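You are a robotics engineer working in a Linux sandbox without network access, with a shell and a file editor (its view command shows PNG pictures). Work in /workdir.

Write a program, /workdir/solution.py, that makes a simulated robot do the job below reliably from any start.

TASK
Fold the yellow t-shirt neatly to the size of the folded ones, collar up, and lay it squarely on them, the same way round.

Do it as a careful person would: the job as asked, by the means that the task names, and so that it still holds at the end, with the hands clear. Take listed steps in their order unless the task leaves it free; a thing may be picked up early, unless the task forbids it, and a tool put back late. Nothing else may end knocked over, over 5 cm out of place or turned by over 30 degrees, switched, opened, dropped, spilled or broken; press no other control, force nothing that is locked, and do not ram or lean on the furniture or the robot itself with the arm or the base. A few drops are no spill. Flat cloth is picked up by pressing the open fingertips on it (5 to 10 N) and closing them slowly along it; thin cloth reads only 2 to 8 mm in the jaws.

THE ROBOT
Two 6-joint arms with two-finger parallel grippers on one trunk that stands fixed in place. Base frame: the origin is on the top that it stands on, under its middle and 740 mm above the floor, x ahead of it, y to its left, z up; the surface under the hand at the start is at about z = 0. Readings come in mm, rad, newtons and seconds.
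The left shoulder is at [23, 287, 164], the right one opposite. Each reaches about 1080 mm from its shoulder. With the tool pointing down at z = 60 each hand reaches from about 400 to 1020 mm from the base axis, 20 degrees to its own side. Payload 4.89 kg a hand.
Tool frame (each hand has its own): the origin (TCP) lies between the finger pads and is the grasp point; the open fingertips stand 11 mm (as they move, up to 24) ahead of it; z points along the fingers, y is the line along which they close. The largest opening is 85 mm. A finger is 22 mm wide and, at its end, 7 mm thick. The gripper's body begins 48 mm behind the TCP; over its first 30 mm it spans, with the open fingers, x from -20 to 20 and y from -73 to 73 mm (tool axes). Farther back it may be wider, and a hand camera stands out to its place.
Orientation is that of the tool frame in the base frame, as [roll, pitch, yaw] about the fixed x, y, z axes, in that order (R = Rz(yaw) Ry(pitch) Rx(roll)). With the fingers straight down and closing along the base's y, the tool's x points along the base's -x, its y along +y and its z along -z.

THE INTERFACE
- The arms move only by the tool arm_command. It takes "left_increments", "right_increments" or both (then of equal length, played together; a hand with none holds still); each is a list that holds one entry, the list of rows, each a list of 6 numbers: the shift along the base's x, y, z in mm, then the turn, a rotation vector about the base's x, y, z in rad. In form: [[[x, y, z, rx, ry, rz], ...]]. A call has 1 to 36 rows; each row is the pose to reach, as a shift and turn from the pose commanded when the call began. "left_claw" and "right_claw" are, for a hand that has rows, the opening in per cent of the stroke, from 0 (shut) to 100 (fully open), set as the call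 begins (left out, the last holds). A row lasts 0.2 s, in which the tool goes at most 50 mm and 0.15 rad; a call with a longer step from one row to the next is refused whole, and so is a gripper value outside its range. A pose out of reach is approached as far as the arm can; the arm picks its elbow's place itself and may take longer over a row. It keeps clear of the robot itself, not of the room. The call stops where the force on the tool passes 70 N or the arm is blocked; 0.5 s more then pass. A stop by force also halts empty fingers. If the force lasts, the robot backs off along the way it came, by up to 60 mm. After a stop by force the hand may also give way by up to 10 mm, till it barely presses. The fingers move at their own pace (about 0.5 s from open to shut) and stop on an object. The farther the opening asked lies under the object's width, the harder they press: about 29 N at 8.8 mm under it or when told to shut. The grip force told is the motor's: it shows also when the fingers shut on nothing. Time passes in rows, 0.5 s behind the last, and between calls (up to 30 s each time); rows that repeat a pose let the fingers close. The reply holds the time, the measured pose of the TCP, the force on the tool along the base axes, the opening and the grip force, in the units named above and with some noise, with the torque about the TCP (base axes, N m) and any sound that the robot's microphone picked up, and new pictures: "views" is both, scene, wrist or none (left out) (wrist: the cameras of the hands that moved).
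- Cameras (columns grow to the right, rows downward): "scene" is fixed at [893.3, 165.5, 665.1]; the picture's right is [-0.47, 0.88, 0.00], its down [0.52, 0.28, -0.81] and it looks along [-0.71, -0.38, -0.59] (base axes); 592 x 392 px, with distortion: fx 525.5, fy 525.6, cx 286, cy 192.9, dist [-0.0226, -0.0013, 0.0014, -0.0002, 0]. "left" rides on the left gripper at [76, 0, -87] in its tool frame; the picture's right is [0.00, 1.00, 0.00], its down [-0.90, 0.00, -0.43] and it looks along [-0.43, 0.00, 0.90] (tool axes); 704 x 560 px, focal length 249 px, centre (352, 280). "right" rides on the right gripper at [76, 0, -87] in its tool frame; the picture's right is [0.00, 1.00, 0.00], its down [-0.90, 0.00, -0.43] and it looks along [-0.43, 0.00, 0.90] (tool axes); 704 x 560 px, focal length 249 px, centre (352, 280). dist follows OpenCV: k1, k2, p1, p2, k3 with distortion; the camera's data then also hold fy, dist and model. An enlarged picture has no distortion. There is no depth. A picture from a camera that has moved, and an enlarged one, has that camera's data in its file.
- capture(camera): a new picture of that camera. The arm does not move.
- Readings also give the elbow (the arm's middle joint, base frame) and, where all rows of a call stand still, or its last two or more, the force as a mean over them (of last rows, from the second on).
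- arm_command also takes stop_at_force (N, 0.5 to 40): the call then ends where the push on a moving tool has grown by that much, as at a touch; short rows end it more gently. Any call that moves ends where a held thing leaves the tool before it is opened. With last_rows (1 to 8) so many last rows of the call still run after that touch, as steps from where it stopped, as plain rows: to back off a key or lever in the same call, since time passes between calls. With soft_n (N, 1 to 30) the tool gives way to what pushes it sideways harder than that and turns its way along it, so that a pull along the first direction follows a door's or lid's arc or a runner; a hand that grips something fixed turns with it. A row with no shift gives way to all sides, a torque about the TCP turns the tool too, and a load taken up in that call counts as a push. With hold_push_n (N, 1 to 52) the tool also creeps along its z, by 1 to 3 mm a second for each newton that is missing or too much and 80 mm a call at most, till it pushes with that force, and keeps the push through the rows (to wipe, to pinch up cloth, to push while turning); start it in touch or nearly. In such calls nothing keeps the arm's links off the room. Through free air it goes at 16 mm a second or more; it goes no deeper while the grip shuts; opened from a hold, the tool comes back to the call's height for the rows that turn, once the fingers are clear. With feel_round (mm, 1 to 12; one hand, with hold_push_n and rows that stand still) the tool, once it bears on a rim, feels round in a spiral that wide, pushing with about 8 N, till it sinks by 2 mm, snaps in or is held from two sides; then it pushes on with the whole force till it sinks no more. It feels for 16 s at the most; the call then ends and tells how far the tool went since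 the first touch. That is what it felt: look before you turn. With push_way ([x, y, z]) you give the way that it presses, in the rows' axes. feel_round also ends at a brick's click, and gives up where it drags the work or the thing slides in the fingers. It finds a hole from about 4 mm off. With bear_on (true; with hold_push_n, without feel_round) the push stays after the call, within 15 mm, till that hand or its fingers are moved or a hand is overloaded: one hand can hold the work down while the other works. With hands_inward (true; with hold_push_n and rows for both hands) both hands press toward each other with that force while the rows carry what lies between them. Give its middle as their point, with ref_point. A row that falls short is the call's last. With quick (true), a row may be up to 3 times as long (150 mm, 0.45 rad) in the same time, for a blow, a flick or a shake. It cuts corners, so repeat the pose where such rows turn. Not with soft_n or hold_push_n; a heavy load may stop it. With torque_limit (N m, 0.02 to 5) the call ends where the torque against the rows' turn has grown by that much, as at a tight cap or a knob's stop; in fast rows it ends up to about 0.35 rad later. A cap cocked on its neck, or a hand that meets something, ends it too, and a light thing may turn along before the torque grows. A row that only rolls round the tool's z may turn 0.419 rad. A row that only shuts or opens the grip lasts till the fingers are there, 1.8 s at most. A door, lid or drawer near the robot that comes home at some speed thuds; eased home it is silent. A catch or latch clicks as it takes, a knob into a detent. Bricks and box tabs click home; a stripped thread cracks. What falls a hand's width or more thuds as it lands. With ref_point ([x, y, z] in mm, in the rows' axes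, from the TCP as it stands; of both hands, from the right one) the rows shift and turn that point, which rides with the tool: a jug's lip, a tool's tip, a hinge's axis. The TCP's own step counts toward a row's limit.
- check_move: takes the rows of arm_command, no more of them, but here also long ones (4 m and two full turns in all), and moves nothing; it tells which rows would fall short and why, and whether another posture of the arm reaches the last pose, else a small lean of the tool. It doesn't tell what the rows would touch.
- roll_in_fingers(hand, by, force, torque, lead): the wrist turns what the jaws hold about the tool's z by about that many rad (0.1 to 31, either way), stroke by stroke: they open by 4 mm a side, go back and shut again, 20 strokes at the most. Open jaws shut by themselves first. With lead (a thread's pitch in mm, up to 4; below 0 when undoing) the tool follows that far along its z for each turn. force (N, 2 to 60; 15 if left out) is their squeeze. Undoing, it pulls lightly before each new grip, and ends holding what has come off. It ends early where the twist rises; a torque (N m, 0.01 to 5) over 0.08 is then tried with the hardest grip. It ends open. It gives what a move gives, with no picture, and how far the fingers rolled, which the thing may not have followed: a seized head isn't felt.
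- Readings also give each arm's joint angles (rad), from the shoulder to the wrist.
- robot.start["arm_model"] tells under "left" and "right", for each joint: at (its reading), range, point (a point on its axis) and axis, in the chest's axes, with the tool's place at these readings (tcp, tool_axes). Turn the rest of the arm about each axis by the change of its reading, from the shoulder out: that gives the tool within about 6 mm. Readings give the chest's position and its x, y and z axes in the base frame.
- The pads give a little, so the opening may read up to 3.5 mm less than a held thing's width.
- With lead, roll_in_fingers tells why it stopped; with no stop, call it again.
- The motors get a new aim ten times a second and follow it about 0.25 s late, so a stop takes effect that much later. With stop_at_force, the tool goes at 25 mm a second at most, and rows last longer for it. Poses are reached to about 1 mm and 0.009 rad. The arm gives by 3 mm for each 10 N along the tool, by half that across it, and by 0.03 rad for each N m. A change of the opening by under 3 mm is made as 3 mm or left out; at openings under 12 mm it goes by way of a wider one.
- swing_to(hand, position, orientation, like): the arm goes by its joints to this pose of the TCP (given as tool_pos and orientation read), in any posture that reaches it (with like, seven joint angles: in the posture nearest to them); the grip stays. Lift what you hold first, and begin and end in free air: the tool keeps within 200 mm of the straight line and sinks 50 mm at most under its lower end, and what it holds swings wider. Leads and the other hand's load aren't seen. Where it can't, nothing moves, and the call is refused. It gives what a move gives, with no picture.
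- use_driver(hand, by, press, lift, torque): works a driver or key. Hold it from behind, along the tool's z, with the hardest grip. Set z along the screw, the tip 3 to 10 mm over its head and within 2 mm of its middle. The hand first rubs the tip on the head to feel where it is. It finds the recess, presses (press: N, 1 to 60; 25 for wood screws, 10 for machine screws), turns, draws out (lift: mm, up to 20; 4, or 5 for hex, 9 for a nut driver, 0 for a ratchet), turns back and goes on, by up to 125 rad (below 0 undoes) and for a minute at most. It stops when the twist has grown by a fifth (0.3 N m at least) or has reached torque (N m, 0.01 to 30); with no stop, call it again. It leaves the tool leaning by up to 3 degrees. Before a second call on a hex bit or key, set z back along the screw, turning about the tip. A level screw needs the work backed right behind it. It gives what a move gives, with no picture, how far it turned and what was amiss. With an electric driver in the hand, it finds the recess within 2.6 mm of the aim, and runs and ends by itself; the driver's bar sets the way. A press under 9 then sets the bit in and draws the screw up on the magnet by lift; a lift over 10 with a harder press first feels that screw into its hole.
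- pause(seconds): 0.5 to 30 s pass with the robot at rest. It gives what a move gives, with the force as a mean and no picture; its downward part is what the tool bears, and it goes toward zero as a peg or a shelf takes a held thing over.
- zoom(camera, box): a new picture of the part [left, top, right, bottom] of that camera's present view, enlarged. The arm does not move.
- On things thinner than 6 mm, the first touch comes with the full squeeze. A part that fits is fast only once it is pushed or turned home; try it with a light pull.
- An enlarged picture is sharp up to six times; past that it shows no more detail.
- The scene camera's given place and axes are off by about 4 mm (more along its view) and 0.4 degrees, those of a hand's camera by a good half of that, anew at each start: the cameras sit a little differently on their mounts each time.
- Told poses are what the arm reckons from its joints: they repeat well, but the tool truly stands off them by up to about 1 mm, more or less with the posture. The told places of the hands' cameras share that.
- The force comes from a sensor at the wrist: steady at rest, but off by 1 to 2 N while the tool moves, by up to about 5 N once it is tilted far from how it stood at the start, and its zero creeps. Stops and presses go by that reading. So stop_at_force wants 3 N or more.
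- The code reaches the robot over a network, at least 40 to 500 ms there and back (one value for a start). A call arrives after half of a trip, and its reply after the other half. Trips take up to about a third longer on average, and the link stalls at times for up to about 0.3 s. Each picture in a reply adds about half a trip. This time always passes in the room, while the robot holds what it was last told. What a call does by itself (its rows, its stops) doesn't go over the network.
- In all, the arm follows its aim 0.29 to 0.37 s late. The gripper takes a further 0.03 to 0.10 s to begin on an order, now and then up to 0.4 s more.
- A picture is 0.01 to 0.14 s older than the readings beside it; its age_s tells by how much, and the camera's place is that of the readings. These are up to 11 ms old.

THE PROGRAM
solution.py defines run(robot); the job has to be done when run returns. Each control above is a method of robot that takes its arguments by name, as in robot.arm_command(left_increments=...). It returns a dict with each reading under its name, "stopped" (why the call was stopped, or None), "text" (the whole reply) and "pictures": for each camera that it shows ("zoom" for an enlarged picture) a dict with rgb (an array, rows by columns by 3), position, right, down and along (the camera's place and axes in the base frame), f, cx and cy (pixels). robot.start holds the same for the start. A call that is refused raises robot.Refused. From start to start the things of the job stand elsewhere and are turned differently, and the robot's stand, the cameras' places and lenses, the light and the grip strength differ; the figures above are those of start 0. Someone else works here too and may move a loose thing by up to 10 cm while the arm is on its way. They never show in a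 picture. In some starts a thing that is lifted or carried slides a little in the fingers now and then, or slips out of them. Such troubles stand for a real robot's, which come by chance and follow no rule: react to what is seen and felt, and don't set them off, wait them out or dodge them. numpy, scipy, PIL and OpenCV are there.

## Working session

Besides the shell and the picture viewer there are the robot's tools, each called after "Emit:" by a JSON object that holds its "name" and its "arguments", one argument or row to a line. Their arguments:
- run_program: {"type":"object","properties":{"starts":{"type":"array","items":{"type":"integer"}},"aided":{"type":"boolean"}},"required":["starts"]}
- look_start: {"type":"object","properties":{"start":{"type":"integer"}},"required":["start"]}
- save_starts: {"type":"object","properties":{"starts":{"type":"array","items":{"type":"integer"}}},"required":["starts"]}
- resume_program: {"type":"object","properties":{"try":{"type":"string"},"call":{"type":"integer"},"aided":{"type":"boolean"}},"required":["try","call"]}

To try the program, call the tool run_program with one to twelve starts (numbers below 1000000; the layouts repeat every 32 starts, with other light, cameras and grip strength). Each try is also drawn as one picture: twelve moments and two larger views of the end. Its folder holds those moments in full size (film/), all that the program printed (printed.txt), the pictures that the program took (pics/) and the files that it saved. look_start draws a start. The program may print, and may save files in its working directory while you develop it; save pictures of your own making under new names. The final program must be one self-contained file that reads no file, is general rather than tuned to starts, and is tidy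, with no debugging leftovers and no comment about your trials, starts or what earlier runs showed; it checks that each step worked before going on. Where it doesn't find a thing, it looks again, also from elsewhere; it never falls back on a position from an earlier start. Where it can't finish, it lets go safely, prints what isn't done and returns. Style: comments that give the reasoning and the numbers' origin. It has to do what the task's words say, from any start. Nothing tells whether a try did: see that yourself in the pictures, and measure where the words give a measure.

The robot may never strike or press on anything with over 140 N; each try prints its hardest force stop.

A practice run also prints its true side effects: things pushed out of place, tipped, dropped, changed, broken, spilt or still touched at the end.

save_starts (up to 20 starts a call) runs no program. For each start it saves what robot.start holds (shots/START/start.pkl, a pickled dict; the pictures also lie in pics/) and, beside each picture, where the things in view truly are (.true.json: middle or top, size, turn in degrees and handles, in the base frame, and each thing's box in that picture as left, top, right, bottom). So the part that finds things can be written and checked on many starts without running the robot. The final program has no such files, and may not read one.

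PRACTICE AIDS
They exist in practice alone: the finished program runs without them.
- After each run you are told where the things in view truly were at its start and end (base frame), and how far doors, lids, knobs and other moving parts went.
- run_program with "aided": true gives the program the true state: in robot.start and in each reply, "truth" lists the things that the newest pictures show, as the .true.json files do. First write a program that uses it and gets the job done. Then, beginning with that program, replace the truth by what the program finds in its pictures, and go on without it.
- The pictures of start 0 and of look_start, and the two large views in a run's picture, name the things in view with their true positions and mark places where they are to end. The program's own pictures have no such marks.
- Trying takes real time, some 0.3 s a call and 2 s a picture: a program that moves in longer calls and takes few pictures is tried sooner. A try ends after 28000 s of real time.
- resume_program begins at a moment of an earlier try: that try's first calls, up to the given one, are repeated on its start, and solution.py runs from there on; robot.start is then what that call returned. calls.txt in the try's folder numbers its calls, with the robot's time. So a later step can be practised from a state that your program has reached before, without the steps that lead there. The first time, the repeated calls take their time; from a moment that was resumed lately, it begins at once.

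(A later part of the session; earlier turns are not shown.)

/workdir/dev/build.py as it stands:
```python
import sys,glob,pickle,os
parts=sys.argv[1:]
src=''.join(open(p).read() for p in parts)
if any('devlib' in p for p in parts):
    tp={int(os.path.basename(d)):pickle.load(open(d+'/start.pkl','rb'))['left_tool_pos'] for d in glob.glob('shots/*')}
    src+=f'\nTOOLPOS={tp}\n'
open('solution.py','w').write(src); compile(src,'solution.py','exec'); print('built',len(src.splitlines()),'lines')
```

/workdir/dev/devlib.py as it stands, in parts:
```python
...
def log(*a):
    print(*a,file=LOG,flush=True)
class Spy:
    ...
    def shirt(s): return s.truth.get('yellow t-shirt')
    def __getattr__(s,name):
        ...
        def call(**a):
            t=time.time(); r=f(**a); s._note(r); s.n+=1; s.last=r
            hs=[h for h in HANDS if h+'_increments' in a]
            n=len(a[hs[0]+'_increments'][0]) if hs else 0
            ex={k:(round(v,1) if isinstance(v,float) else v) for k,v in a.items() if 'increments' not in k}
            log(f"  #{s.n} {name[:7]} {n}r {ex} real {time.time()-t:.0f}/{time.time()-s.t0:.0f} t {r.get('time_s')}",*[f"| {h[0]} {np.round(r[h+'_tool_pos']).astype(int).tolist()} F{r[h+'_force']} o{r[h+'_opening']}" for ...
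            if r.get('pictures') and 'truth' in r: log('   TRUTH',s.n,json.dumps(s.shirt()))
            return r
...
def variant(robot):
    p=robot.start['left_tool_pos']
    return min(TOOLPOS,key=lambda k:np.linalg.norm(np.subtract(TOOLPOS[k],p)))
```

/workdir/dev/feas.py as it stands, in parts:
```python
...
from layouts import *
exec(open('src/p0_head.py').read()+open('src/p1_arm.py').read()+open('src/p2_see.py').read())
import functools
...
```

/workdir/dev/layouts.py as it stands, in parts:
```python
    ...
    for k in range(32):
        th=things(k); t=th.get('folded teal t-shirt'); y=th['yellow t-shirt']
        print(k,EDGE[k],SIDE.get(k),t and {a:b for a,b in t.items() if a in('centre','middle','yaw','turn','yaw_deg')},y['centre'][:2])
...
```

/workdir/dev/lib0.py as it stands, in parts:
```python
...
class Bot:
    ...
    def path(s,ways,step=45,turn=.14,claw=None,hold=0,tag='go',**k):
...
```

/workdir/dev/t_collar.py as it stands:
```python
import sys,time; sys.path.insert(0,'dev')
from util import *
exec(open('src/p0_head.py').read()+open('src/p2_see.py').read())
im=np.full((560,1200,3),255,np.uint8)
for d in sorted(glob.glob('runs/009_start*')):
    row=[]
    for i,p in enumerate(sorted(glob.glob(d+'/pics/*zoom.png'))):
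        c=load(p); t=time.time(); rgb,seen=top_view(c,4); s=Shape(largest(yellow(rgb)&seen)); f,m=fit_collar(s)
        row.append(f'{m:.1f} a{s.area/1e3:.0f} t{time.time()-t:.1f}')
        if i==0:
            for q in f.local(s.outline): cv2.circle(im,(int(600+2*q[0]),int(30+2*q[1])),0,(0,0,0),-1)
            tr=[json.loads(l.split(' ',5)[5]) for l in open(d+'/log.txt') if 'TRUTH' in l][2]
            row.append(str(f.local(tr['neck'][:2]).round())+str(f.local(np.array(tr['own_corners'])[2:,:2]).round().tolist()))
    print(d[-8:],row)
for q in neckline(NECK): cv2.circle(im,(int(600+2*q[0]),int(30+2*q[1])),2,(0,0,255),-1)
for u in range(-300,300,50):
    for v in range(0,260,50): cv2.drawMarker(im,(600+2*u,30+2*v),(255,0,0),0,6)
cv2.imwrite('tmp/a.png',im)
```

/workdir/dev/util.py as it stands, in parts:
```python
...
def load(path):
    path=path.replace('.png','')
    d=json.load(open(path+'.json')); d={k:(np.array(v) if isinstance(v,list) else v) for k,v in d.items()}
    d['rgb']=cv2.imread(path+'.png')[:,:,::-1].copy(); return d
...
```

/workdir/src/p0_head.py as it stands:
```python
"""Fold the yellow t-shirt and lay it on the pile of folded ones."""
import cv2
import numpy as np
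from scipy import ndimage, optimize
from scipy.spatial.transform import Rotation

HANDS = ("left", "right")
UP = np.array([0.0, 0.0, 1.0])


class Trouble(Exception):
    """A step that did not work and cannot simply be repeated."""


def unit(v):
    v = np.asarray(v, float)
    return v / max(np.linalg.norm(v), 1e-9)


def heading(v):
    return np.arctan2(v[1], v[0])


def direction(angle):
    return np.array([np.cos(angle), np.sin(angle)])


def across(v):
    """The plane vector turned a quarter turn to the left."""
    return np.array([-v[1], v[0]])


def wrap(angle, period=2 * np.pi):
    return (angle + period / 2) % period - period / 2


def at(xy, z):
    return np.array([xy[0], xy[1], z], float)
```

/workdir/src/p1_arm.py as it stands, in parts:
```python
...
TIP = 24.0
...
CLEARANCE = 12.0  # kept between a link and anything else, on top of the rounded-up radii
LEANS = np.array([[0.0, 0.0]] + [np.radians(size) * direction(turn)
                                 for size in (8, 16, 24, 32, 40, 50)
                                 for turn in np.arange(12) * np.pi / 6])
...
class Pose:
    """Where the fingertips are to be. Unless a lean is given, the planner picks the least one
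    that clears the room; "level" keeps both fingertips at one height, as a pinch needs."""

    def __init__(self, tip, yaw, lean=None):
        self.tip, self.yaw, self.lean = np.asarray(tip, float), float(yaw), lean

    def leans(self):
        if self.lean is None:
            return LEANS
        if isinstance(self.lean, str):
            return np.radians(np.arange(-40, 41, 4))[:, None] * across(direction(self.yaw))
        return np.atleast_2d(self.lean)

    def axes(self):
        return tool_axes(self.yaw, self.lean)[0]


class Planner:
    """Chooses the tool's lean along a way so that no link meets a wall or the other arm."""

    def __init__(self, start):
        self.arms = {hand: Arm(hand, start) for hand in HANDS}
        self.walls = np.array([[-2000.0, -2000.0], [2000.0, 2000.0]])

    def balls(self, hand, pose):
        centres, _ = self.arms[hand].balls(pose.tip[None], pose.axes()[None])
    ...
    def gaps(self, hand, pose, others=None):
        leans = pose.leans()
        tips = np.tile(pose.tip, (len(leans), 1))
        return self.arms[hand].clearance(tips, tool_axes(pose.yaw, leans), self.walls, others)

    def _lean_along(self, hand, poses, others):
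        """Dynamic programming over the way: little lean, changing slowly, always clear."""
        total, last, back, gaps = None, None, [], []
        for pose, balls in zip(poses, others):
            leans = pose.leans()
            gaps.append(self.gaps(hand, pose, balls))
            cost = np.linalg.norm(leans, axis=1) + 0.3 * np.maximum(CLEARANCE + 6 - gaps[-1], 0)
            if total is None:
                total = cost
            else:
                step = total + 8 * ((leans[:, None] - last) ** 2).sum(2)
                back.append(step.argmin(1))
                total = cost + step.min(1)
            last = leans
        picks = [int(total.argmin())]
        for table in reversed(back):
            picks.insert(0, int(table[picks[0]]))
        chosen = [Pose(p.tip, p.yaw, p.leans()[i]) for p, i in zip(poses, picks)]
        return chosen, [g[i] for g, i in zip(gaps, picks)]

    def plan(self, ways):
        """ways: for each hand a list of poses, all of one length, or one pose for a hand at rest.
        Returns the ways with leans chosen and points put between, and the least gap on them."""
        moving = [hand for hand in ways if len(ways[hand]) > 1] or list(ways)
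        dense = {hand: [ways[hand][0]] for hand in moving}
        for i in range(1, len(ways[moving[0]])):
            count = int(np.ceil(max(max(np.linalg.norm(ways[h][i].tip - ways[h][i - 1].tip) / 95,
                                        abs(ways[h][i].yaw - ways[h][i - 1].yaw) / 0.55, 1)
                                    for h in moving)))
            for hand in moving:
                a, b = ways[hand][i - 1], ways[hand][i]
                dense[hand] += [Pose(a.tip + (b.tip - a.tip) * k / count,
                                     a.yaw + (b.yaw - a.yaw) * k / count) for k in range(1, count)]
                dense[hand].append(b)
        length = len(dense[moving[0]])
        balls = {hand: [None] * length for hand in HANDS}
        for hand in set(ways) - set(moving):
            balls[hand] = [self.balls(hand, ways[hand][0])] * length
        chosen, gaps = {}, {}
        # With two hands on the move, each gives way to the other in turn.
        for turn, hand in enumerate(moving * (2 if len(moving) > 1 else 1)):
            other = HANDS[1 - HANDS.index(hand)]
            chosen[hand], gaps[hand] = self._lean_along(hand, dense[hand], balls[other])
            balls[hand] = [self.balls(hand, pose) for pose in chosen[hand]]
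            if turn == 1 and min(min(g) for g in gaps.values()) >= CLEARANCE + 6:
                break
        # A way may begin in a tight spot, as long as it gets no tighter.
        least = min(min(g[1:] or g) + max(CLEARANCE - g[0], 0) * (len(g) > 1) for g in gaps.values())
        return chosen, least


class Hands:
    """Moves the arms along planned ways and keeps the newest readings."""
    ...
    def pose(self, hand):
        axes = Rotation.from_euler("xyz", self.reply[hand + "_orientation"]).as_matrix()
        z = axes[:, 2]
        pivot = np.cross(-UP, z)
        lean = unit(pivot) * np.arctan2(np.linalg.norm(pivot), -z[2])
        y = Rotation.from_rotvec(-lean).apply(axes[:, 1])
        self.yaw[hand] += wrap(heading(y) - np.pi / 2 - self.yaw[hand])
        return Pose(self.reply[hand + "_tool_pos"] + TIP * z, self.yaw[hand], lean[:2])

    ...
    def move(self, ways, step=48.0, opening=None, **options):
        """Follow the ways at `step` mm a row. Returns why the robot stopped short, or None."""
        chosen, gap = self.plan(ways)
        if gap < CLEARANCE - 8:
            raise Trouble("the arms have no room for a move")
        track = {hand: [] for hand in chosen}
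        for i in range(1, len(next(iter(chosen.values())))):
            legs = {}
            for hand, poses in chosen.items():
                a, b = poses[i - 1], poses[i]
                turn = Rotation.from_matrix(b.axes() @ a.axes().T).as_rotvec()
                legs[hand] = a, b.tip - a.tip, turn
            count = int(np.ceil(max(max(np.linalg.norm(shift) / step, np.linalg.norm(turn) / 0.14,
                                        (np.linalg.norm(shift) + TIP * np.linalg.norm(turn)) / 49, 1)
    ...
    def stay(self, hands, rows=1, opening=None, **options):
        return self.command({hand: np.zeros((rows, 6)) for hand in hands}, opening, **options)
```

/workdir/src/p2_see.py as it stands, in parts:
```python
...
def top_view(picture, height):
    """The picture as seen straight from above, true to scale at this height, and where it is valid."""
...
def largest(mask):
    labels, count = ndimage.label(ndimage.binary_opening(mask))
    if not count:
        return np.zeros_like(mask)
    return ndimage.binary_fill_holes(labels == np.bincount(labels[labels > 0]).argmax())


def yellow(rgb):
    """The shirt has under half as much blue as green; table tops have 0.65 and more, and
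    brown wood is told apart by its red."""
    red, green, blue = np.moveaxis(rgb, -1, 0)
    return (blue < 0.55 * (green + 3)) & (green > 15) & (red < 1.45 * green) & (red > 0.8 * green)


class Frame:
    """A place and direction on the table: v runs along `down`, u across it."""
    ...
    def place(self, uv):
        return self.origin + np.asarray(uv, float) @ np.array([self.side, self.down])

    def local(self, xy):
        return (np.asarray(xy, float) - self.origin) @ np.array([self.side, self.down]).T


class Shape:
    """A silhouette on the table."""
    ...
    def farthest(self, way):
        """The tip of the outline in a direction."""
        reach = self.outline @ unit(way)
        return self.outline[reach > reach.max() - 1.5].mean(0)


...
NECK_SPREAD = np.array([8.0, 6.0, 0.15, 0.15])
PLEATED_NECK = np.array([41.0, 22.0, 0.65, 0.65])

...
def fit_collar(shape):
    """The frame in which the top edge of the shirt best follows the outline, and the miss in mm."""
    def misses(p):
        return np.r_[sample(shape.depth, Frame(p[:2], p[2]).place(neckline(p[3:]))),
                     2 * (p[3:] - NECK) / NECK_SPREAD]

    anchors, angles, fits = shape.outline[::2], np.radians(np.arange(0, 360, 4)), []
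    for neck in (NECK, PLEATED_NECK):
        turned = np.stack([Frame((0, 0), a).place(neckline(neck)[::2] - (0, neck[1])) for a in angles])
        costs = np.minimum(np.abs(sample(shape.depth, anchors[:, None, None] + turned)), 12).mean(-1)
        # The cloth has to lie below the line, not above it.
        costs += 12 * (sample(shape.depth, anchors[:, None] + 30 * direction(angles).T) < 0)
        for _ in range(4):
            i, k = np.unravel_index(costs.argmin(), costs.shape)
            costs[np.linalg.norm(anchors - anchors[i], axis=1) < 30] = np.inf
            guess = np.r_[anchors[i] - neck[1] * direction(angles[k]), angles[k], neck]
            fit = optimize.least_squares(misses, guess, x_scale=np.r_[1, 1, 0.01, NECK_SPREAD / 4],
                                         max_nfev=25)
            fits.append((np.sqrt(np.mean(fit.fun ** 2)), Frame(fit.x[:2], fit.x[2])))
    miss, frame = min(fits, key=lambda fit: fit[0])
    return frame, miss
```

```bash
cd /workdir; python3 - <<'E'
s=open('src/p2_see.py').read()
s=s.replace('''            fit = optimize.least_squares(misses, guess, x_scale=np.r_[1, 1, 0.01, NECK_SPREAD / 4],
                                         max_nfev=25)''','''            free = np.full(3, np.inf)
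            fit = optimize.least_squares(misses, guess, x_scale=np.r_[1, 1, 0.01, NECK_SPREAD / 4],
                                         bounds=(np.r_[-free, NECK_RANGE[0]], np.r_[free, NECK_RANGE[1]]),
                                         max_nfev=25)''')
s=s.replace("PLEATED_NECK =","NECK_RANGE = np.array([[33.0, 10.0, 0.3, 0.3], [58.0, 30.0, 1.0, 1.0]])\nPLEATED_NECK =")
open('src/p2_see.py','w').write(s)

s=open('src/p1_arm.py').read()
s=s.replace('''    """Where the fingertips are to be. Unless a lean is given, the planner picks the least one
    that clears the room; "level" keeps both fingertips at one height, as a pinch needs."""

    def __init__(self, tip, yaw, lean=None):
        self.tip, self.yaw, self.lean = np.asarray(tip, float), float(yaw), lean
''','''    """Where the fingertips are to be. Unless a lean is given, the planner picks the one nearest to
    the wish that clears the room; "level" keeps both fingertips at one height, as a pinch needs."""

    def __init__(self, tip, yaw, lean=None, wish=(0.0, 0.0)):
        self.tip, self.yaw, self.lean = np.asarray(tip, float), float(yaw), lean
        self.wish = np.asarray(wish, float)
        self.given = False  # whether it is a point of the way as given, not one put between
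''')
s=s.replace('''        if self.lean is None:
            return LEANS
''','''        if self.lean is None:
            return np.r_[[self.wish], LEANS]
''')
s=s.replace('''            cost = np.linalg.norm(leans, axis=1) + 0.3 * np.maximum(CLEARANCE + 6 - gaps[-1], 0)
''','''            cost = np.linalg.norm(leans - pose.wish, axis=1)
            cost += 0.3 * np.maximum(CLEARANCE + 6 - gaps[-1], 0)
''')
s=s.replace("step = total + 8 * ((leans[:, None] - last) ** 2).sum(2)","step = total + 8 * (((leans - pose.wish)[:, None] - last) ** 2).sum(2)")
s=s.replace("            last = leans\n","            last = leans - pose.wish\n")
s=s.replace("chosen = [Pose(p.tip, p.yaw, p.leans()[i]) for p, i in zip(poses, picks)]","chosen = [Pose(p.tip, p.yaw, p.leans()[i], p.wish) for p, i in zip(poses, picks)]")
s=s.replace('''                dense[hand] += [Pose(a.tip + (b.tip - a.tip) * k / count,
                                     a.yaw + (b.yaw - a.yaw) * k / count) for k in range(1, count)]
                dense[hand].append(b)
''','''                dense[hand] += [Pose(a.tip + (b.tip - a.tip) * k, a.yaw + (b.yaw - a.yaw) * k,
                                     wish=a.wish + (b.wish - a.wish) * k)
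                                for k in np.arange(1, count) / count] + [b]
            given.append(given[-1] + count)
''')
s=s.replace("        dense = {hand: [ways[hand][0]] for hand in moving}\n","        dense, given = {hand: [ways[hand][0]] for hand in moving}, [0]\n")
s=s.replace("        self.given = False  # whether it is a point of the way as given, not one put between\n","")
s=s.replace("        return chosen, least\n","        return Plan(chosen, given, least)\n")
s=s.replace('''class Planner:''','''class Plan:
    """Ways with their leans chosen and points put between, and the least gap (mm) along them."""

    def __init__(self, ways, given, gap):
        self.ways, self.given, self.gap = ways, given, gap
        self.strain = max(np.linalg.norm(p.lean - p.wish) for way in ways.values() for p in way[1:])

    def part(self, first, last=None):
        """The stretch that leads to the given points number `first` to `last`, counted from 0."""
        begin, end = self.given[first], self.given[-1 if last is None else last + 1]
        return {hand: way[begin + 1:end + 1] for hand, way in self.ways.items()}


class Planner:''')
s=s.replace('''one pose for a hand at rest.
        Returns the ways with leans chosen and points put between, and the least gap on them."""''','''one pose for a hand at rest."""''')
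s=s.replace('''        chosen, gap = self.plan(ways)
        if gap < CLEARANCE - 8:
            raise Trouble("the arms have no room for a move")
''','''        plan = self.plan(ways)
        if plan.gap < CLEARANCE - 8:
            raise Trouble("the arms have no room for a move")
        chosen = plan.ways
''')
s=s.replace("return Pose(self.reply[hand + \"_tool_pos\"] + TIP * z, self.yaw[hand], lean[:2])","return Pose(self.reply[hand + \"_tool_pos\"] + TIP * z, self.yaw[hand], lean[:2], lean[:2])")
open('src/p1_arm.py','w').write(s)
E
python3 dev/t_collar.py | cut -c1-150
cat > dev/e5.py <<'E'
import itertools
def lean_to(way,deg):
    # body leans toward `way`, fingers point back
    return np.radians(deg)*across(unit(way))
def e_look(H,c=(400,170)):
    up={h:Pose(at(H.pose(h).tip,max(H.pose(h).tip[2],130)),H.pose(h).yaw) for h in HANDS}
    H.move({'left':[up['left'],Pose([c[0]+70,c[1],500],0,[0,.2])],'right':[up['right'],Pose([480,-280,330],0)]},opening=50)
    pic=H.robot.zoom(camera='left',box=[352-190,10,352+190,312])['pictures']['zoom']
    if hasattr(H.robot._r,'mask'): return Shape(H.robot._r.mask(globals()))
    rgb,seen=top_view(pic,4); return Shape(largest(yellow(rgb)&seen))
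def best_plan(H,tracks,hands=None):
    # tracks: list (one per grip) of list of Pose with yaw mod pi
    best=None
    for hs in hands or itertools.permutations(HANDS,len(tracks)):
        ways={}
        for h,t in zip(hs,tracks):
            o=[]
            for k in (-2,-1,0,1,2):
                w=[Pose(p.tip,p.yaw+k*np.pi,p.lean,p.wish) for p in t]
                g=min(H.planner.gaps(h,p).max() for p in w)
                ys=np.array([p.yaw for p in w])-(-0.5 if h=='left' else 0.5)
                if np.abs(ys).max()<2.9: o.append((np.abs(ys).max()+0.1*max(20-g,0),w))
            if o: ways[h]=min(o,key=lambda q:q[0])[1]
        if len(ways)<len(tracks): continue
        p=H.plan(ways); cost=p.strain+0.3*max(CLEARANCE+4-p.gap,0)
        if best is None or cost<best[0]: best=cost,p
    log('plan',{h:np.round(w[-1].yaw,2) for h,w in best[1].ways.items()},'gap',round(best[1].gap),'strain',round(best[1].strain,2))
    return best[1]
def approach(xy,closing,top=6):
    y=closing-np.pi/2
    return [Pose(at(xy,top+70),y),Pose(at(xy,top+10),y,'level'),Pose(at(xy,3),y,'level')]
def e_pinch(H,plan,opening,floor=None):
    H.move(plan.part(0,1),opening=opening)
    H.move(plan.part(2,2),step=6,**({} if floor is None else dict(stop_at_force=5)))
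    H.stay(list(plan.ways),1,opening=0,hold_push_n=7)
def e_release(H,hands,way,opening=26,sweep=30):
    H.stay(hands,1,opening=opening)
    if sweep: H.move({h:[Pose(H.pose(h).tip+at(sweep*unit(way),6),H.pose(h).yaw,H.pose(h).lean)] for h in hands},step=15)
def e_lay(H,pts,closings,F,vg,span,length,extra,stretch,lean):
    # pts ordered left,right ; F: target frame
    tracks=[]; ax=heading(pts[0]-pts[1]); sg=np.sign(F.side[1]); turn=wrap(heading(sg*F.side)-ax)
    for p,c,s in zip(pts,closings,(sg,-sg)):
        y=c-np.pi/2+turn
        tracks.append(approach(p,c,30 if length<360 and vg==0 else 6)+[Pose(at(p,110),c-np.pi/2),Pose(at(F.place((s*(span/2-20),vg+length+extra+25)),length+35),y)])
    plan=best_plan(H,tracks,[HANDS]); e_pinch(H,plan,30); H.move(plan.part(3))
    mid=(H.pose('left').tip+H.pose('right').tip)/2
    H.move({h:[Pose(mid+at(s*F.side*(span/2+45),0),H.pose(h).yaw,H.pose(h).lean)] for h,s in zip(HANDS,(sg,-sg))},step=6,stop_at_force=3,views='scene')
    L=np.linalg.norm(H.pose('left').tip-H.pose('right').tip); log('span',L); L-=stretch
    w=lean_to(-F.down,lean)
    H.move({h:[Pose(at(F.place((s*L/2,vg+extra+10)),22),H.pose(h).yaw,wish=w),Pose(at(F.place((s*L/2,vg)),10),H.pose(h).yaw,wish=w)] for h,s in zip(HANDS,(sg,-sg))},step=40)
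    e_release(H,HANDS,-F.down,sweep=30 if lean else 0)
def arc(p,q,closing,lean,top,z1,hr=0.75):
    R=np.linalg.norm(q-p)/2; y=closing-np.pi/2; t=approach(p,closing,top)
    for a in np.radians([30,60,90,120,150,180]):
        k=(1-np.cos(a))/2
        t.append(Pose(at(p+(q-p)*k,3+(z1-3)*a/np.pi+hr*R*np.sin(a)),y,wish=lean_to(q-p,lean*a/np.pi)))
    return t
def e_fold(H,pairs,closing,lean,opening,top,z1,hr=.75,floor=None):
    plan=best_plan(H,[arc(p,q,closing,lean,top,z1,hr) for p,q in pairs])
    e_pinch(H,plan,opening,floor); H.move(plan.part(3),step=32)
    e_release(H,list(plan.ways),pairs[0][1]-pairs[0][0])
def edge_v(S,F,u,sign):
    L=F.local(S.points); v=L[np.abs(L[:,0]-u)<6,1]; return v.max() if sign>0 else v.min()
def edge_u(S,F,v,sign):
    L=F.local(S.points); u=L[np.abs(L[:,1]-v)<6,0]; return u.max() if sign>0 else u.min()
def run(robot):
    k=variant(robot); robot=Spy(robot); H=Hands(robot); H.planner.walls=np.array([[-2000,-520],[725,2000.]])
    u2,par2,sl,lean,lf,tr=VARS[k]; log('variant',k,VARS[k])
    t=robot.shirt(); c=np.array(t['centre'][:2]); C=np.array(t['corners'])[:,:2]
    i,j=max(((i,j) for i in range(4) for j in range(4)),key=lambda ij:np.linalg.norm(C[ij[0]]-C[ij[1]]))
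    A,B=sorted([C[i],C[j]],key=lambda p:-p[1]); cl=heading(A-B)+np.pi/2
    e_lay(H,[A+15*unit(c-A),B+15*unit(c-B)],[cl,cl],Frame((210,170),0),0,400,350,20,8,0)
    S=e_look(H); F,m=fit_collar(S); log('collar',F.origin,F.angle,m)
    pts=[];cls=[]
    for s in sorted((1,-1),key=lambda s:-s*F.side[1]):
        e=[F.place((s*u,edge_v(S,F,s*u,-1))) for u in (u2-15,u2,u2+15)]; d=unit(e[2]-e[0]); n=across(d)*np.sign(across(d)@F.down)
        pts.append(e[1]+13*n); cls.append(heading(d if par2 else n))
    vg=np.mean([F.local(p)[1] for p in pts])
    e_lay(H,pts,cls,Frame((610,170),np.pi),vg,2*u2-20,405-vg,30,8,0 if par2 else 30)
    S=e_look(H); F,m=fit_collar(S); log('collar',F.origin,F.angle,m)
    hem=[S.farthest(F.down+s*F.side) for s in (-1,1)]; F=Frame(F.origin,heading((hem[0]+hem[1])/2-F.origin)); log('hem',F.local(hem),F.angle)
    for s in (1,-1):
        h=F.local(S.farthest(F.down+s*F.side)); h=np.array([edge_u(S,F,h[1]-20,s)-s*12,h[1]-18])
        tip=F.local(S.farthest(s*F.side))+(-s*17,3)
        if sl=='cuff': tip=np.array([edge_u(S,F,tip[1]+30,s)-s*16,tip[1]+30])
        log('side',s,h,tip)
        e_fold(H,[(F.place(p),F.place((2*s*95-p[0],p[1]))) for p in (tip,h)],F.angle+np.pi/2,lean,26,8,15)
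        S=e_look(H)
    vh=np.mean([edge_v(S,F,u,1) for u in (-60,0,60)]); log('hem at',vh)
    fold=228
    if lf=='Xv': P=[(u,edge_v(S,F,u,1)-11) for u in (edge_u(S,F,vh-25,-1)+18,edge_u(S,F,vh-25,1)-18)]; cl=F.angle; op=32
    if lf=='Xu': P=[(edge_u(S,F,vh-22,s)-s*12,vh-20) for s in (-1,1)]; cl=F.angle+np.pi/2; op=36
    if lf=='X1': P=[(0,edge_v(S,F,0,1)-12)]; cl=F.angle; op=28
    if lf=='Yv': P=[(u,edge_v(S,F,u,-1)+12) for u in (-76,76)]; cl=F.angle; op=32
    if lf=='Yv': fold=222
    e_fold(H,[(F.place(p),F.place((p[0],2*fold-p[1]))) for p in P],cl,35,op,25,24,.8,floor=1)
    S=e_look(H)
    # G: frame of the package, origin at the middle of the fold edge, down toward the collar
    sg=-1 if lf=='Yv' else 1; vf=edge_v(S,F,0,sg); uc=(edge_u(S,F,vf-sg*30,1)+edge_u(S,F,vf-sg*30,-1))/2
    G=Frame(F.place((uc,vf)),F.angle+(np.pi if sg>0 else 0)); log('package',G.local(S.points).min(0),G.local(S.points).max(0))
    if tr=='one':
        p=robot.truth.get('folded teal t-shirt') or {'centre':[229,-243],'yaw':-100}; a=np.radians(p['yaw']+90); T=Frame(np.array(p['centre'][:2])-114*direction(a),a); z0=42; us=[0]
    else: T=Frame((520,170),np.pi); z0=0; us=[-70,70]
    turn=wrap(T.angle-G.angle+(np.pi if sg>0 else 0)); tracks=[]
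    for u in us:
        p=G.place((u,18)); y=G.angle-np.pi/2; w=lean_to(-T.down,30); u=-u if sg>0 else u
        tracks.append(approach(p,G.angle,45)+[Pose(at(G.place((-u if sg>0 else u,150)),200),y),Pose(at(G.place((-u if sg>0 else u,215)),300),y),Pose(at(T.place((u,250)),z0+250),y+turn),Pose(at(T.place((u,35)),z0+35),y+turn,wish=w),Pose(at(T.place((u,18)),z0+18),y+turn,wish=w)])
    plan=best_plan(H,tracks,[('right',)] if tr=='one' else None); e_pinch(H,plan,56,1)
    H.move(plan.part(3,5),step=36,views='scene'); H.move(plan.part(6),step=30)
    e_release(H,list(plan.ways),-T.down,opening=45,sweep=0)
    if tr=='one':
        H.move({'right':[Pose(at(H.pose('right').tip,160),H.pose('right').yaw),Pose([400,-240,400],0,[0,.2])]},views='scene')
        H.robot.zoom(camera='right',box=[352-190,10,352+190,312])
    else: e_look(H)
VARS={6:(140,0,'tip',35,'Xv','one'),12:(140,1,'cuff',35,'Xu','one'),38:(170,0,'cuff',0,'Xv','two'),44:(170,1,'tip',0,'Yv','one'),
70:(100,0,'tip',35,'X1','one'),76:(100,1,'cuff',35,'Yv','two'),102:(140,0,'cuff',0,'Yv','one'),108:(140,1,'tip',35,'Xv','two'),
134:(170,0,'tip',35,'X1','one'),140:(170,1,'cuff',35,'Xu','two'),166:(120,0,'cuff',35,'Xv','one'),172:(155,0,'tip',0,'Xu','one')}
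E
cat > dev/fake5.py <<'E'
import sys,os,glob,time; sys.path.insert(0,'/workdir/dev')
from fake0 import *; from util import load; import cv2
class F5(Fake):
    def __init__(s,k): super().__init__(k); s.k=k; s.i=0
    def zoom(s,**a): return dict(s.r,pictures={'zoom':None})
    def mask(s,g):
        s.i+=1
        if s.i==1:
            rgb,seen=g['top_view'](load(sorted(glob.glob('/workdir/runs/009_start76/pics/*zoom.png'))[0]),4); return g['largest'](g['yellow'](rgb)&seen)
        h=np.array([[0,15],[30,10],[51,0],[62,9],[142,48],[246,124],[187,203],[153,187],[153,405]],float); P=np.r_[h,h[::-1]*[-1,1]]
        if s.i>=3: P[:,0]=np.minimum(P[:,0],95)
        if s.i>=4: P[:,0]=np.maximum(P[:,0],-95)
        if s.i>=5: P[:,1]=np.minimum(P[:,1],228) if g['VARS'][s.k][4]!='Yv' else 444-np.minimum(P[:,1],222)
        Q=(g['Frame']((610,170),np.pi).place(P)-g['CORNER'])/2; m=np.zeros(g['GRID'].shape[:2],np.uint8); cv2.fillPoly(m,[Q[:,::-1].astype(np.int32)],1); return m>0
src=open('/workdir/solution.py').read(); os.chdir('/workdir/tmp')
for k in sys.argv[1:]:
    if os.path.exists('log.txt'): os.remove('log.txt')
    g={}; exec(compile(src,'solution.py','exec'),g); t=time.time()
    try: g['run'](F5(int(k)))
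    except g['Trouble'] as e: print(k,'TROUBLE',e,[l[:150] for l in open('log.txt').read().splitlines() if 'TRUTH' not in l][-2:])
    print(k,round(time.time()-t,1),[l.split('gap')[1].strip() for l in open('log.txt') if l.startswith('plan')])
E
python3 dev/build.py src/p0_head.py src/p1_arm.py src/p2_see.py dev/devlib.py dev/e5.py; python3 dev/fake5.py 6 12 38 44 70 76 102 108 134 140 166 172
```

```text
start102 ['1.0 a107 t0.3', '[-2. 19.][[-234.0, 118.0], [222.0, 125.0]]', '3.5 a96 t0.3', '2.7 a48 t0.4']
start108 ['0.8 a104 t0.3', '[-5.  9.][[-248.0, 107.0], [207.0, 114.0]]', '4.8 a99 t0.3', '3.2 a115 t0.3']
_start12 ['0.7 a105 t0.3', '[ 2. 14.][[-236.0, 118.0], [194.0, 84.0]]', '3.7 a104 t0.3', '1.7 a113 t0.3']
start134 ['1.4 a108 t0.3', '[-2. 24.][[-241.0, 109.0], [218.0, 127.0]]', '4.1 a99 t0.3', '2.4 a100 t0.4']
start140 ['0.8 a107 t0.3', '[-2. 14.][[-244.0, 112.0], [212.0, 97.0]]', '4.7 a103 t0.3', '1.3 a115 t0.4']
start166 ['0.6 a115 t0.3', '[-2.  9.][[-243.0, 101.0], [231.0, 101.0]]', '3.7 a100 t0.3', '1.1 a117 t0.3']
start172 ['0.5 a104 t0.3', '[-4. 14.][[-244.0, 119.0], [193.0, 116.0]]', '1.7 a103 t0.3', '2.0 a114 t0.3']
_start38 ['1.3 a109 t0.3', '[-5. 23.][[-242.0, 102.0], [217.0, 112.0]]', '4.1 a102 t0.3', '3.0 a110 t0.3']
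_start44 ['1.2 a103 t0.3', '[-3. 16.][[-238.0, 125.0], [187.0, 105.0]]', '2.3 a103 t0.3', '8.3 a13 t0.2']
9_start6 ['1.3 a105 t0.3', '[-6. 25.][[-238.0, 113.0], [202.0, 139.0]]', '3.8 a100 t0.4', '0.9 a106 t0.3']
_start70 ['0.6 a116 t0.4', '[-2. 15.][[-241.0, 108.0], [209.0, 124.0]]', '4.7 a99 t0.4', '2.8 a119 t0.4']
_start76 ['0.6 a107 t0.3', '[-4. 14.][[-241.0, 119.0], [192.0, 113.0]]', '4.4 a102 t0.3', '2.2 a124 t0.3']
built 586 lines
6 TROUBLE the arms have no room for a move ["  #12 arm_com 1r {'hold_push_n': 7, 'left_claw': 0.0, 'right_claw': 0.0} real 0/1 t 33.4 | l [544, 152, 27] F[0.0, 0.0, 0.0] o85.1 | r [332, -8, 27] F", '  #13 arm_com 16r {} real 0/1 t 37.4 | l [150, 277, 401] F[0.0, 0.0, 0.0] o85.1 | r [153, 60, 401] F[0.0, 0.0, 0.0] o85.1 ']
6 1.1 ['18 strain 0.0', '20 strain 0.14']
12 TROUBLE the arms have no room for a move ["  #12 arm_com 1r {'hold_push_n': 7, 'left_claw': 0.0, 'right_claw': 0.0} real 0/1 t 32.2 | l [544, 152, 27] F[0.0, 0.0, 0.0] o85.1 | r [332, -8, 27] F", '  #13 arm_com 16r {} real 0/1 t 36.2 | l [150, 277, 401] F[0.0, 0.0, 0.0] o85.1 | r [153, 60, 401] F[0.0, 0.0, 0.0] o85.1 ']
12 1.0 ['12 strain 0.7', '20 strain 0.14']
38 TROUBLE the arms have no room for a move ["  #12 arm_com 1r {'hold_push_n': 7, 'left_claw': 0.0, 'right_claw': 0.0} real 0/1 t 33.4 | l [557, 183, 27] F[0.0, 0.0, 0.0] o85.1 | r [293, -4, 27] F", '  #13 arm_com 16r {} real 0/1 t 37.4 | l [152, 307, 380] F[0.0, 0.0, 0.0] o85.1 | r [152, 33, 380] F[0.0, 0.0, 0.0] o85.1 ']
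38 0.8 ['18 strain 0.0', '20 strain 0.14']
44 TROUBLE the arms have no room for a move ["  #12 arm_com 1r {'hold_push_n': 7, 'left_claw': 0.0, 'right_claw': 0.0} real 0/1 t 31.6 | l [557, 183, 27] F[0.0, 0.0, 0.0] o85.0 | r [293, -4, 27] F", '  #13 arm_com 16r {} real 0/1 t 35.6 | l [152, 307, 380] F[0.0, 0.0, 0.0] o85.0 | r [152, 33, 380] F[0.0, 0.0, 0.0] o85.0 ']
44 1.1 ['12 strain 0.7', '20 strain 0.14']
70 TROUBLE the arms have no room for a move ["  #12 arm_com 1r {'hold_push_n': 7, 'left_claw': 0.0, 'right_claw': 0.0} real 0/1 t 33.4 | l [527, 111, 27] F[0.0, 0.0, 0.0] o85.2 | r [379, -4, 27] F", '  #13 arm_com 16r {} real 0/1 t 37.4 | l [150, 240, 425] F[0.0, 0.0, 0.0] o85.2 | r [150, 100, 425] F[0.0, 0.0, 0.0] o85.2 ']
70 1.2 ['18 strain 0.0', '25 strain 0.0']
76 TROUBLE the arms have no room for a move ["  #12 arm_com 1r {'hold_push_n': 7, 'left_claw': 0.0, 'right_claw': 0.0} real 0/1 t 32.2 | l [527, 111, 27] F[0.0, 0.0, 0.0] o85.2 | r [379, -4, 27] F", '  #13 arm_com 16r {} real 0/1 t 36.2 | l [150, 240, 425] F[0.0, 0.0, 0.0] o85.2 | r [137, 100, 421] F[0.0, 0.0, 0.0] o85.2 ']
76 0.9 ['12 strain 0.7', '18 strain 0.56']
102 TROUBLE the arms have no room for a move ["  #12 arm_com 1r {'hold_push_n': 7, 'left_claw': 0.0, 'right_claw': 0.0} real 0/1 t 33.4 | l [544, 152, 27] F[0.0, 0.0, 0.0] o85.3 | r [332, -8, 27] F", '  #13 arm_com 16r {} real 0/1 t 37.4 | l [150, 277, 401] F[0.0, 0.0, 0.0] o85.3 | r [153, 60, 401] F[0.0, 0.0, 0.0] o85.3 ']
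102 0.8 ['18 strain 0.0', '19 strain 0.14']
108 TROUBLE the arms have no room for a move ["  #12 arm_com 1r {'hold_push_n': 7, 'left_claw': 0.0, 'right_claw': 0.0} real 0/1 t 31.8 | l [544, 152, 27] F[0.0, 0.0, 0.0] o85.1 | r [332, -8, 27] F", '  #13 arm_com 16r {} real 0/1 t 35.8 | l [150, 277, 401] F[0.0, 0.0, 0.0] o85.1 | r [153, 60, 401] F[0.0, 0.0, 0.0] o85.1 ']
108 0.8 ['12 strain 0.7', '19 strain 0.14']
134 TROUBLE the arms have no room for a move ["  #12 arm_com 1r {'hold_push_n': 7, 'left_claw': 0.0, 'right_claw': 0.0} real 0/1 t 33.4 | l [557, 183, 27] F[0.0, 0.0, 0.0] o85.2 | r [293, -4, 27] F", '  #13 arm_com 16r {} real 0/1 t 37.4 | l [152, 307, 380] F[0.0, 0.0, 0.0] o85.2 | r [152, 33, 380] F[0.0, 0.0, 0.0] o85.2 ']
134 0.8 ['18 strain 0.0', '20 strain 0.14']
140 TROUBLE the arms have no room for a move ["  #12 arm_com 1r {'hold_push_n': 7, 'left_claw': 0.0, 'right_claw': 0.0} real 0/1 t 31.6 | l [557, 183, 27] F[0.0, 0.0, 0.0] o85.1 | r [293, -4, 27] F", '  #13 arm_com 16r {} real 0/1 t 35.6 | l [152, 307, 380] F[0.0, 0.0, 0.0] o85.1 | r [152, 33, 380] F[0.0, 0.0, 0.0] o85.1 ']
140 0.8 ['12 strain 0.7', '20 strain 0.14']
166 TROUBLE the arms have no room for a move ["  #12 arm_com 1r {'hold_push_n': 7, 'left_claw': 0.0, 'right_claw': 0.0} real 0/1 t 33.4 | l [536, 131, 27] F[0.0, 0.0, 0.0] o85.3 | r [356, -7, 27] F", '  #13 arm_com 16r {} real 0/1 t 37.4 | l [150, 260, 415] F[0.0, 0.0, 0.0] o85.3 | r [150, 80, 415] F[0.0, 0.0, 0.0] o85.3 ']
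166 0.8 ['18 strain 0.0', '22 strain 0.0']
172 TROUBLE the arms have no room for a move ["  #12 arm_com 1r {'hold_push_n': 7, 'left_claw': 0.0, 'right_claw': 0.0} real 0/1 t 32.0 | l [551, 168, 27] F[0.0, 0.0, 0.0] o85.1 | r [315, -9, 27] F", '  #13 arm_com 16r {} real 0/1 t 36.0 | l [150, 292, 392] F[0.0, 0.0, 0.0] o85.1 | r [153, 47, 392] F[0.0, 0.0, 0.0] o85.1 ']
172 0.8 ['12 strain 0.7', '17 strain 0.14']
```

```bash
cd /workdir; sed -i 's/Frame((610,170),np.pi)/Frame((630,130),np.pi)/; s/span\/2+45),0),H.pose(h).yaw,H.pose(h).lean)/span\/2+35),0),H.pose(h).yaw,wish=H.pose(h).lean)/; s/def e_look(H,c=(400,170))/def e_look(H,c=(410,150))/; s/T=Frame((520,170),np.pi)/T=Frame((540,140),np.pi)/' dev/e5.py; sed -i 's/(610,170)/(630,130)/; s/\[l\[:150\] for l in open(.log.txt.).read().splitlines() if .TRUTH. not in l\]\[-2:\]/[l[:60] for l in open("log.txt").read().splitlines() if "TRUTH" not in l][-1:]/' dev/fake5.py
python3 dev/build.py src/p0_head.py src/p1_arm.py src/p2_see.py dev/devlib.py dev/e5.py; python3 dev/fake5.py 6 12 38 44 70 76 102 108 134 140 166 172
```

```text
built 586 lines
6 TROUBLE the arms have no room for a move ["  #24 arm_com 1r {'left_claw': 30.6, 'right_claw': 30.6} rea"]
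6 1.6 ['18 strain 0.0', '19 strain 0.14', '18 strain 0.05']
12 TROUBLE the arms have no room for a move ["  #23 arm_com 1r {'left_claw': 30.6, 'right_claw': 30.6} rea"]
12 1.5 ['12 strain 0.7', '19 strain 0.14', '18 strain 0.05']
38 TROUBLE the arms have no room for a move ["  #16 arm_com 1r {'left_claw': 30.6, 'right_claw': 30.6} rea"]
38 1.0 ['18 strain 0.0', '25 strain 0.28']
44 2.9 ['12 strain 0.7', '25 strain 0.28', '33 strain 0.0', '23 strain 0.14', '35 strain 0.32', '19 strain 1.03']
70 TROUBLE the arms have no room for a move ["  #16 arm_com 1r {'left_claw': 30.6, 'right_claw': 30.6} rea"]
70 1.1 ['18 strain 0.0', '22 strain 0.0']
76 TROUBLE the arms have no room for a move ["  #23 arm_com 1r {'left_claw': 30.6, 'right_claw': 30.6} rea"]
76 1.7 ['12 strain 0.7', '16 strain 0.42', '18 strain 0.05']
102 2.8 ['18 strain 0.0', '19 strain 0.14', '32 strain 0.0', '23 strain 0.07', '35 strain 0.32', '21 strain 0.8']
108 TROUBLE the arms have no room for a move ["  #23 arm_com 1r {'left_claw': 30.6, 'right_claw': 30.6} rea"]
108 1.8 ['12 strain 0.7', '19 strain 0.14', '18 strain 0.05']
134 TROUBLE the arms have no room for a move ["  #16 arm_com 1r {'left_claw': 30.6, 'right_claw': 30.6} rea"]
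134 0.8 ['18 strain 0.0', '25 strain 0.28']
140 TROUBLE the arms have no room for a move ["  #23 arm_com 1r {'left_claw': 30.6, 'right_claw': 30.6} rea"]
140 1.6 ['12 strain 0.7', '25 strain 0.28', '18 strain 0.05']
166 TROUBLE the arms have no room for a move ["  #16 arm_com 1r {'left_claw': 30.6, 'right_claw': 30.6} rea"]
166 0.9 ['18 strain 0.0', '20 strain 0.14']
172 3.1 ['12 strain 0.7', '17 strain 0.28', '33 strain 0.0', '23 strain 0.14', '20 strain 0.33', '19 strain 1.03']
```

```bash
cd /workdir; sed -i 's/at(sweep\*unit(way),6),H.pose(h).yaw,H.pose(h).lean)/at(sweep*unit(way),6),H.pose(h).yaw,wish=H.pose(h).lean)/' dev/e5.py
python3 dev/build.py src/p0_head.py src/p1_arm.py src/p2_see.py dev/devlib.py dev/e5.py; python3 dev/fake5.py 6 12 38 44 70 76 102 108 134 140 166 172; grep -v TRUTH tmp/log.txt | cut -c1-200 | sed -e "s/'left_claw': [0-9.]*, //; s/F\[0.0, 0.0, 0.0\]//g; s/real [0-9/]*//" | tail -48
```

```text
built 586 lines
6 3.6 ['18 strain 0.0', '19 strain 0.14', '18 strain 0.05', '23 strain 0.14', '18 strain 0.33', '19 strain 0.8']
12 2.7 ['12 strain 0.7', '19 strain 0.14', '18 strain 0.05', '23 strain 0.07', '21 strain 0.33', '19 strain 1.03']
38 3.0 ['18 strain 0.0', '25 strain 0.28', '32 strain 0.0', '23 strain 0.07', '18 strain 0.33', '18 strain 0.0']
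44 2.5 ['12 strain 0.7', '25 strain 0.28', '33 strain 0.0', '23 strain 0.14', '35 strain 0.32', '19 strain 1.03']
70 2.7 ['18 strain 0.0', '22 strain 0.0', '18 strain 0.05', '23 strain 0.14', '20 strain 0.33', '19 strain 0.8']
76 3.1 ['12 strain 0.7', '16 strain 0.42', '18 strain 0.05', '23 strain 0.07', '35 strain 0.32', '18 strain 0.0']
102 2.9 ['18 strain 0.0', '19 strain 0.14', '32 strain 0.0', '23 strain 0.07', '35 strain 0.32', '21 strain 0.8']
108 3.2 ['12 strain 0.7', '19 strain 0.14', '18 strain 0.05', '23 strain 0.14', '18 strain 0.33', '18 strain 0.0']
134 2.9 ['18 strain 0.0', '25 strain 0.28', '18 strain 0.05', '23 strain 0.14', '20 strain 0.33', '16 strain 1.08']
140 3.9 ['12 strain 0.7', '25 strain 0.28', '18 strain 0.05', '23 strain 0.07', '21 strain 0.33', '18 strain 0.0']
166 2.8 ['18 strain 0.0', '20 strain 0.14', '18 strain 0.05', '23 strain 0.07', '18 strain 0.33', '19 strain 1.03']
172 2.7 ['12 strain 0.7', '17 strain 0.28', '33 strain 0.0', '23 strain 0.14', '20 strain 0.33', '19 strain 1.03']
  #16 arm_com 1r {'right_claw': 30.6}  t 45.0 | l [565, 306, 33]  o85.1 | r [565, -46, 33]  o85.1 
  #17 arm_com 3r {}  t 46.4 | l [592, 306, 40]  o85.1 | r [592, -46, 40]  o85.1 
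  #18 arm_com 15r {'right_claw': 58.8}  t 50.2 | l [485, 150, 524]  o85.1 | r [480, -280, 354]  o85.1 
  #19 zoom 0r {'camera': 'left', 'box': [162, 10, 542, 312]}  t 50.2 
collar [630.76171563 129.85860663] 3.1424892906350594 0.2936309524039847
hem [[-152.33299285  405.77387904]
 [ 152.33299285  406.41803423]] -3.1394783570665608
side 1 [141.05322016 388.41803423] [228.59427404 128.28125438]
plan {'left': np.float64(0.0), 'right': np.float64(0.0)} gap 33 strain 0.0
  #20 arm_com 14r {'right_claw': 30.6}  t 53.8 | l [243, -12, 42]  o85.1 | r [503, -99, 42]  o85.1 
  #21 arm_com 3r {}  t 55.2 | l [243, -12, 27]  o85.1 | r [503, -99, 27]  o85.1 
  #22 arm_com 1r {'hold_push_n': 7, 'right_claw': 0.0}  t 56.2 | l [243, -12, 27]  o85.1 | r [503, -99, 27]  o85.1 
  #23 arm_com 14r {}  t 59.8 | l [242, 80, 39]  o85.1 | r [502, 168, 39]  o85.1 
  #24 arm_com 1r {'right_claw': 30.6}  t 60.8 | l [242, 80, 39]  o85.1 | r [502, 168, 39]  o85.1 
  #25 arm_com 3r {}  t 62.2 | l [242, 110, 45]  o85.1 | r [502, 198, 45]  o85.1 
  #26 arm_com 16r {'right_claw': 58.8}  t 66.2 | l [485, 150, 524]  o85.1 | r [480, -280, 354]  o85.1 
  #27 zoom 0r {'camera': 'left', 'box': [162, 10, 542, 312]}  t 66.2 
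side -1 [-140.96723884  387.77387904] [-229.40462628  127.24102127]
plan {'left': np.float64(0.0), 'right': np.float64(0.0)} gap 23 strain 0.14
  #28 arm_com 18r {'right_claw': 30.6}  t 70.6 | l [243, 270, 42]  o85.1 | r [501, 359, 42]  o85.1 
  #29 arm_com 3r {}  t 72.0 | l [244, 270, 27]  o85.1 | r [503, 359, 27]  o85.1 
  #30 arm_com 1r {'hold_push_n': 7, 'right_claw': 0.0}  t 73.0 | l [244, 270, 27]  o85.1 | r [503, 359, 27]  o85.1 
  #31 arm_com 14r {}  t 76.6 | l [243, 178, 39]  o85.1 | r [504, 90, 39]  o85.1 
  #32 arm_com 1r {'right_claw': 30.6}  t 77.6 | l [243, 178, 39]  o85.1 | r [504, 90, 39]  o85.1 
  #33 arm_com 3r {}  t 79.0 | l [243, 148, 45]  o85.1 | r [504, 60, 45]  o85.1 
  #34 arm_com 14r {'right_claw': 58.8}  t 82.6 | l [485, 150, 524]  o85.1 | r [480, -280, 354]  o85.1 
  #35 zoom 0r {'camera': 'left', 'box': [162, 10, 542, 312]}  t 82.6 
hem at 406.7731932888018
plan {'left': np.float64(0.0), 'right': np.float64(0.0)} gap 20 strain 0.33
  #36 arm_com 12r {'right_claw': 42.4}  t 85.8 | l [244, 212, 59]  o85.1 | r [244, 46, 59]  o85.1 
  #37 arm_com 6r {'stop_at_force': 5}  t 87.8 | l [244, 212, 27]  o85.1 | r [244, 46, 27]  o85.1 
  #38 arm_com 1r {'hold_push_n': 7, 'right_claw': 0.0}  t 88.8 | l [244, 212, 27]  o85.1 | r [244, 46, 27]  o85.1 
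  #39 arm_com 17r {}  t 93.0 | l [568, 213, 47]  o85.1 | r [568, 47, 47]  o85.1 
  #40 arm_com 1r {'right_claw': 30.6}  t 94.0 | l [568, 213, 47]  o85.1 | r [568, 47, 47]  o85.1 
  #41 arm_com 3r {}  t 95.4 | l [595, 213, 54]  o85.1 | r [595, 47, 54]  o85.1 
  #42 arm_com 14r {'right_claw': 58.8}  t 99.0 | l [485, 150, 524]  o85.1 | r [480, -280, 354]  o85.1 
  #43 zoom 0r {'camera': 'left', 'box': [162, 10, 542, 312]}  t 99.0 
package [-95.31693191  -0.19028655] [ 95.06321651 228.11789091]
plan {'right': np.float64(1.4)} gap 19 strain 1.03
  #44 arm_com 17r {'right_claw': 65.9}  t 103.2 | r [420, 129, 79]  o85.1 
  #45 arm_com 9r {'stop_at_force': 5}  t 105.8 | r [420, 129, 27]  o85.1 
  #46 arm_com 1r {'hold_push_n': 7, 'right_claw': 0.0}  t 106.8 | r [420, 129, 27]  o85.1 
  #47 arm_com 36r {'views': 'scene'}  t 114.8 | r [381, -246, 315]  o85.1 
  #48 arm_com 1r {'views': 'scene'}  t 115.8 | r [371, -262, 314]  o85.1 
  #49 arm_com 13r {}  t 119.2 | r [142, -213, 78]  o85.1 
  #50 arm_com 1r {'right_claw': 52.9}  t 120.2 | r [142, -213, 78]  o85.1 
  #51 arm_com 21r {'views': 'scene'}  t 125.2 | r [405, -240, 424]  o85.1 
  #52 zoom 0r {'camera': 'right', 'box': [162, 10, 542, 312]}  t 125.2 
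```

```bash
cd /workdir; python3 - <<'E'
s=open('dev/e5.py').read()
s=s.replace("    H.stay(list(plan.ways),1,opening=0,hold_push_n=7)","    if floor: H.stay(list(plan.ways),3,hold_push_n=8)\n    H.stay(list(plan.ways),1,opening=0,hold_push_n=7)")
open('dev/e5.py','w').write(s)
E
python3 dev/build.py src/p0_head.py src/p1_arm.py src/p2_see.py dev/devlib.py dev/e5.py; python3 dev/fake5.py 6
```

```text
built 587 lines
6 2.7 ['18 strain 0.0', '19 strain 0.14', '18 strain 0.05', '23 strain 0.14', '18 strain 0.33', '19 strain 0.8']
```

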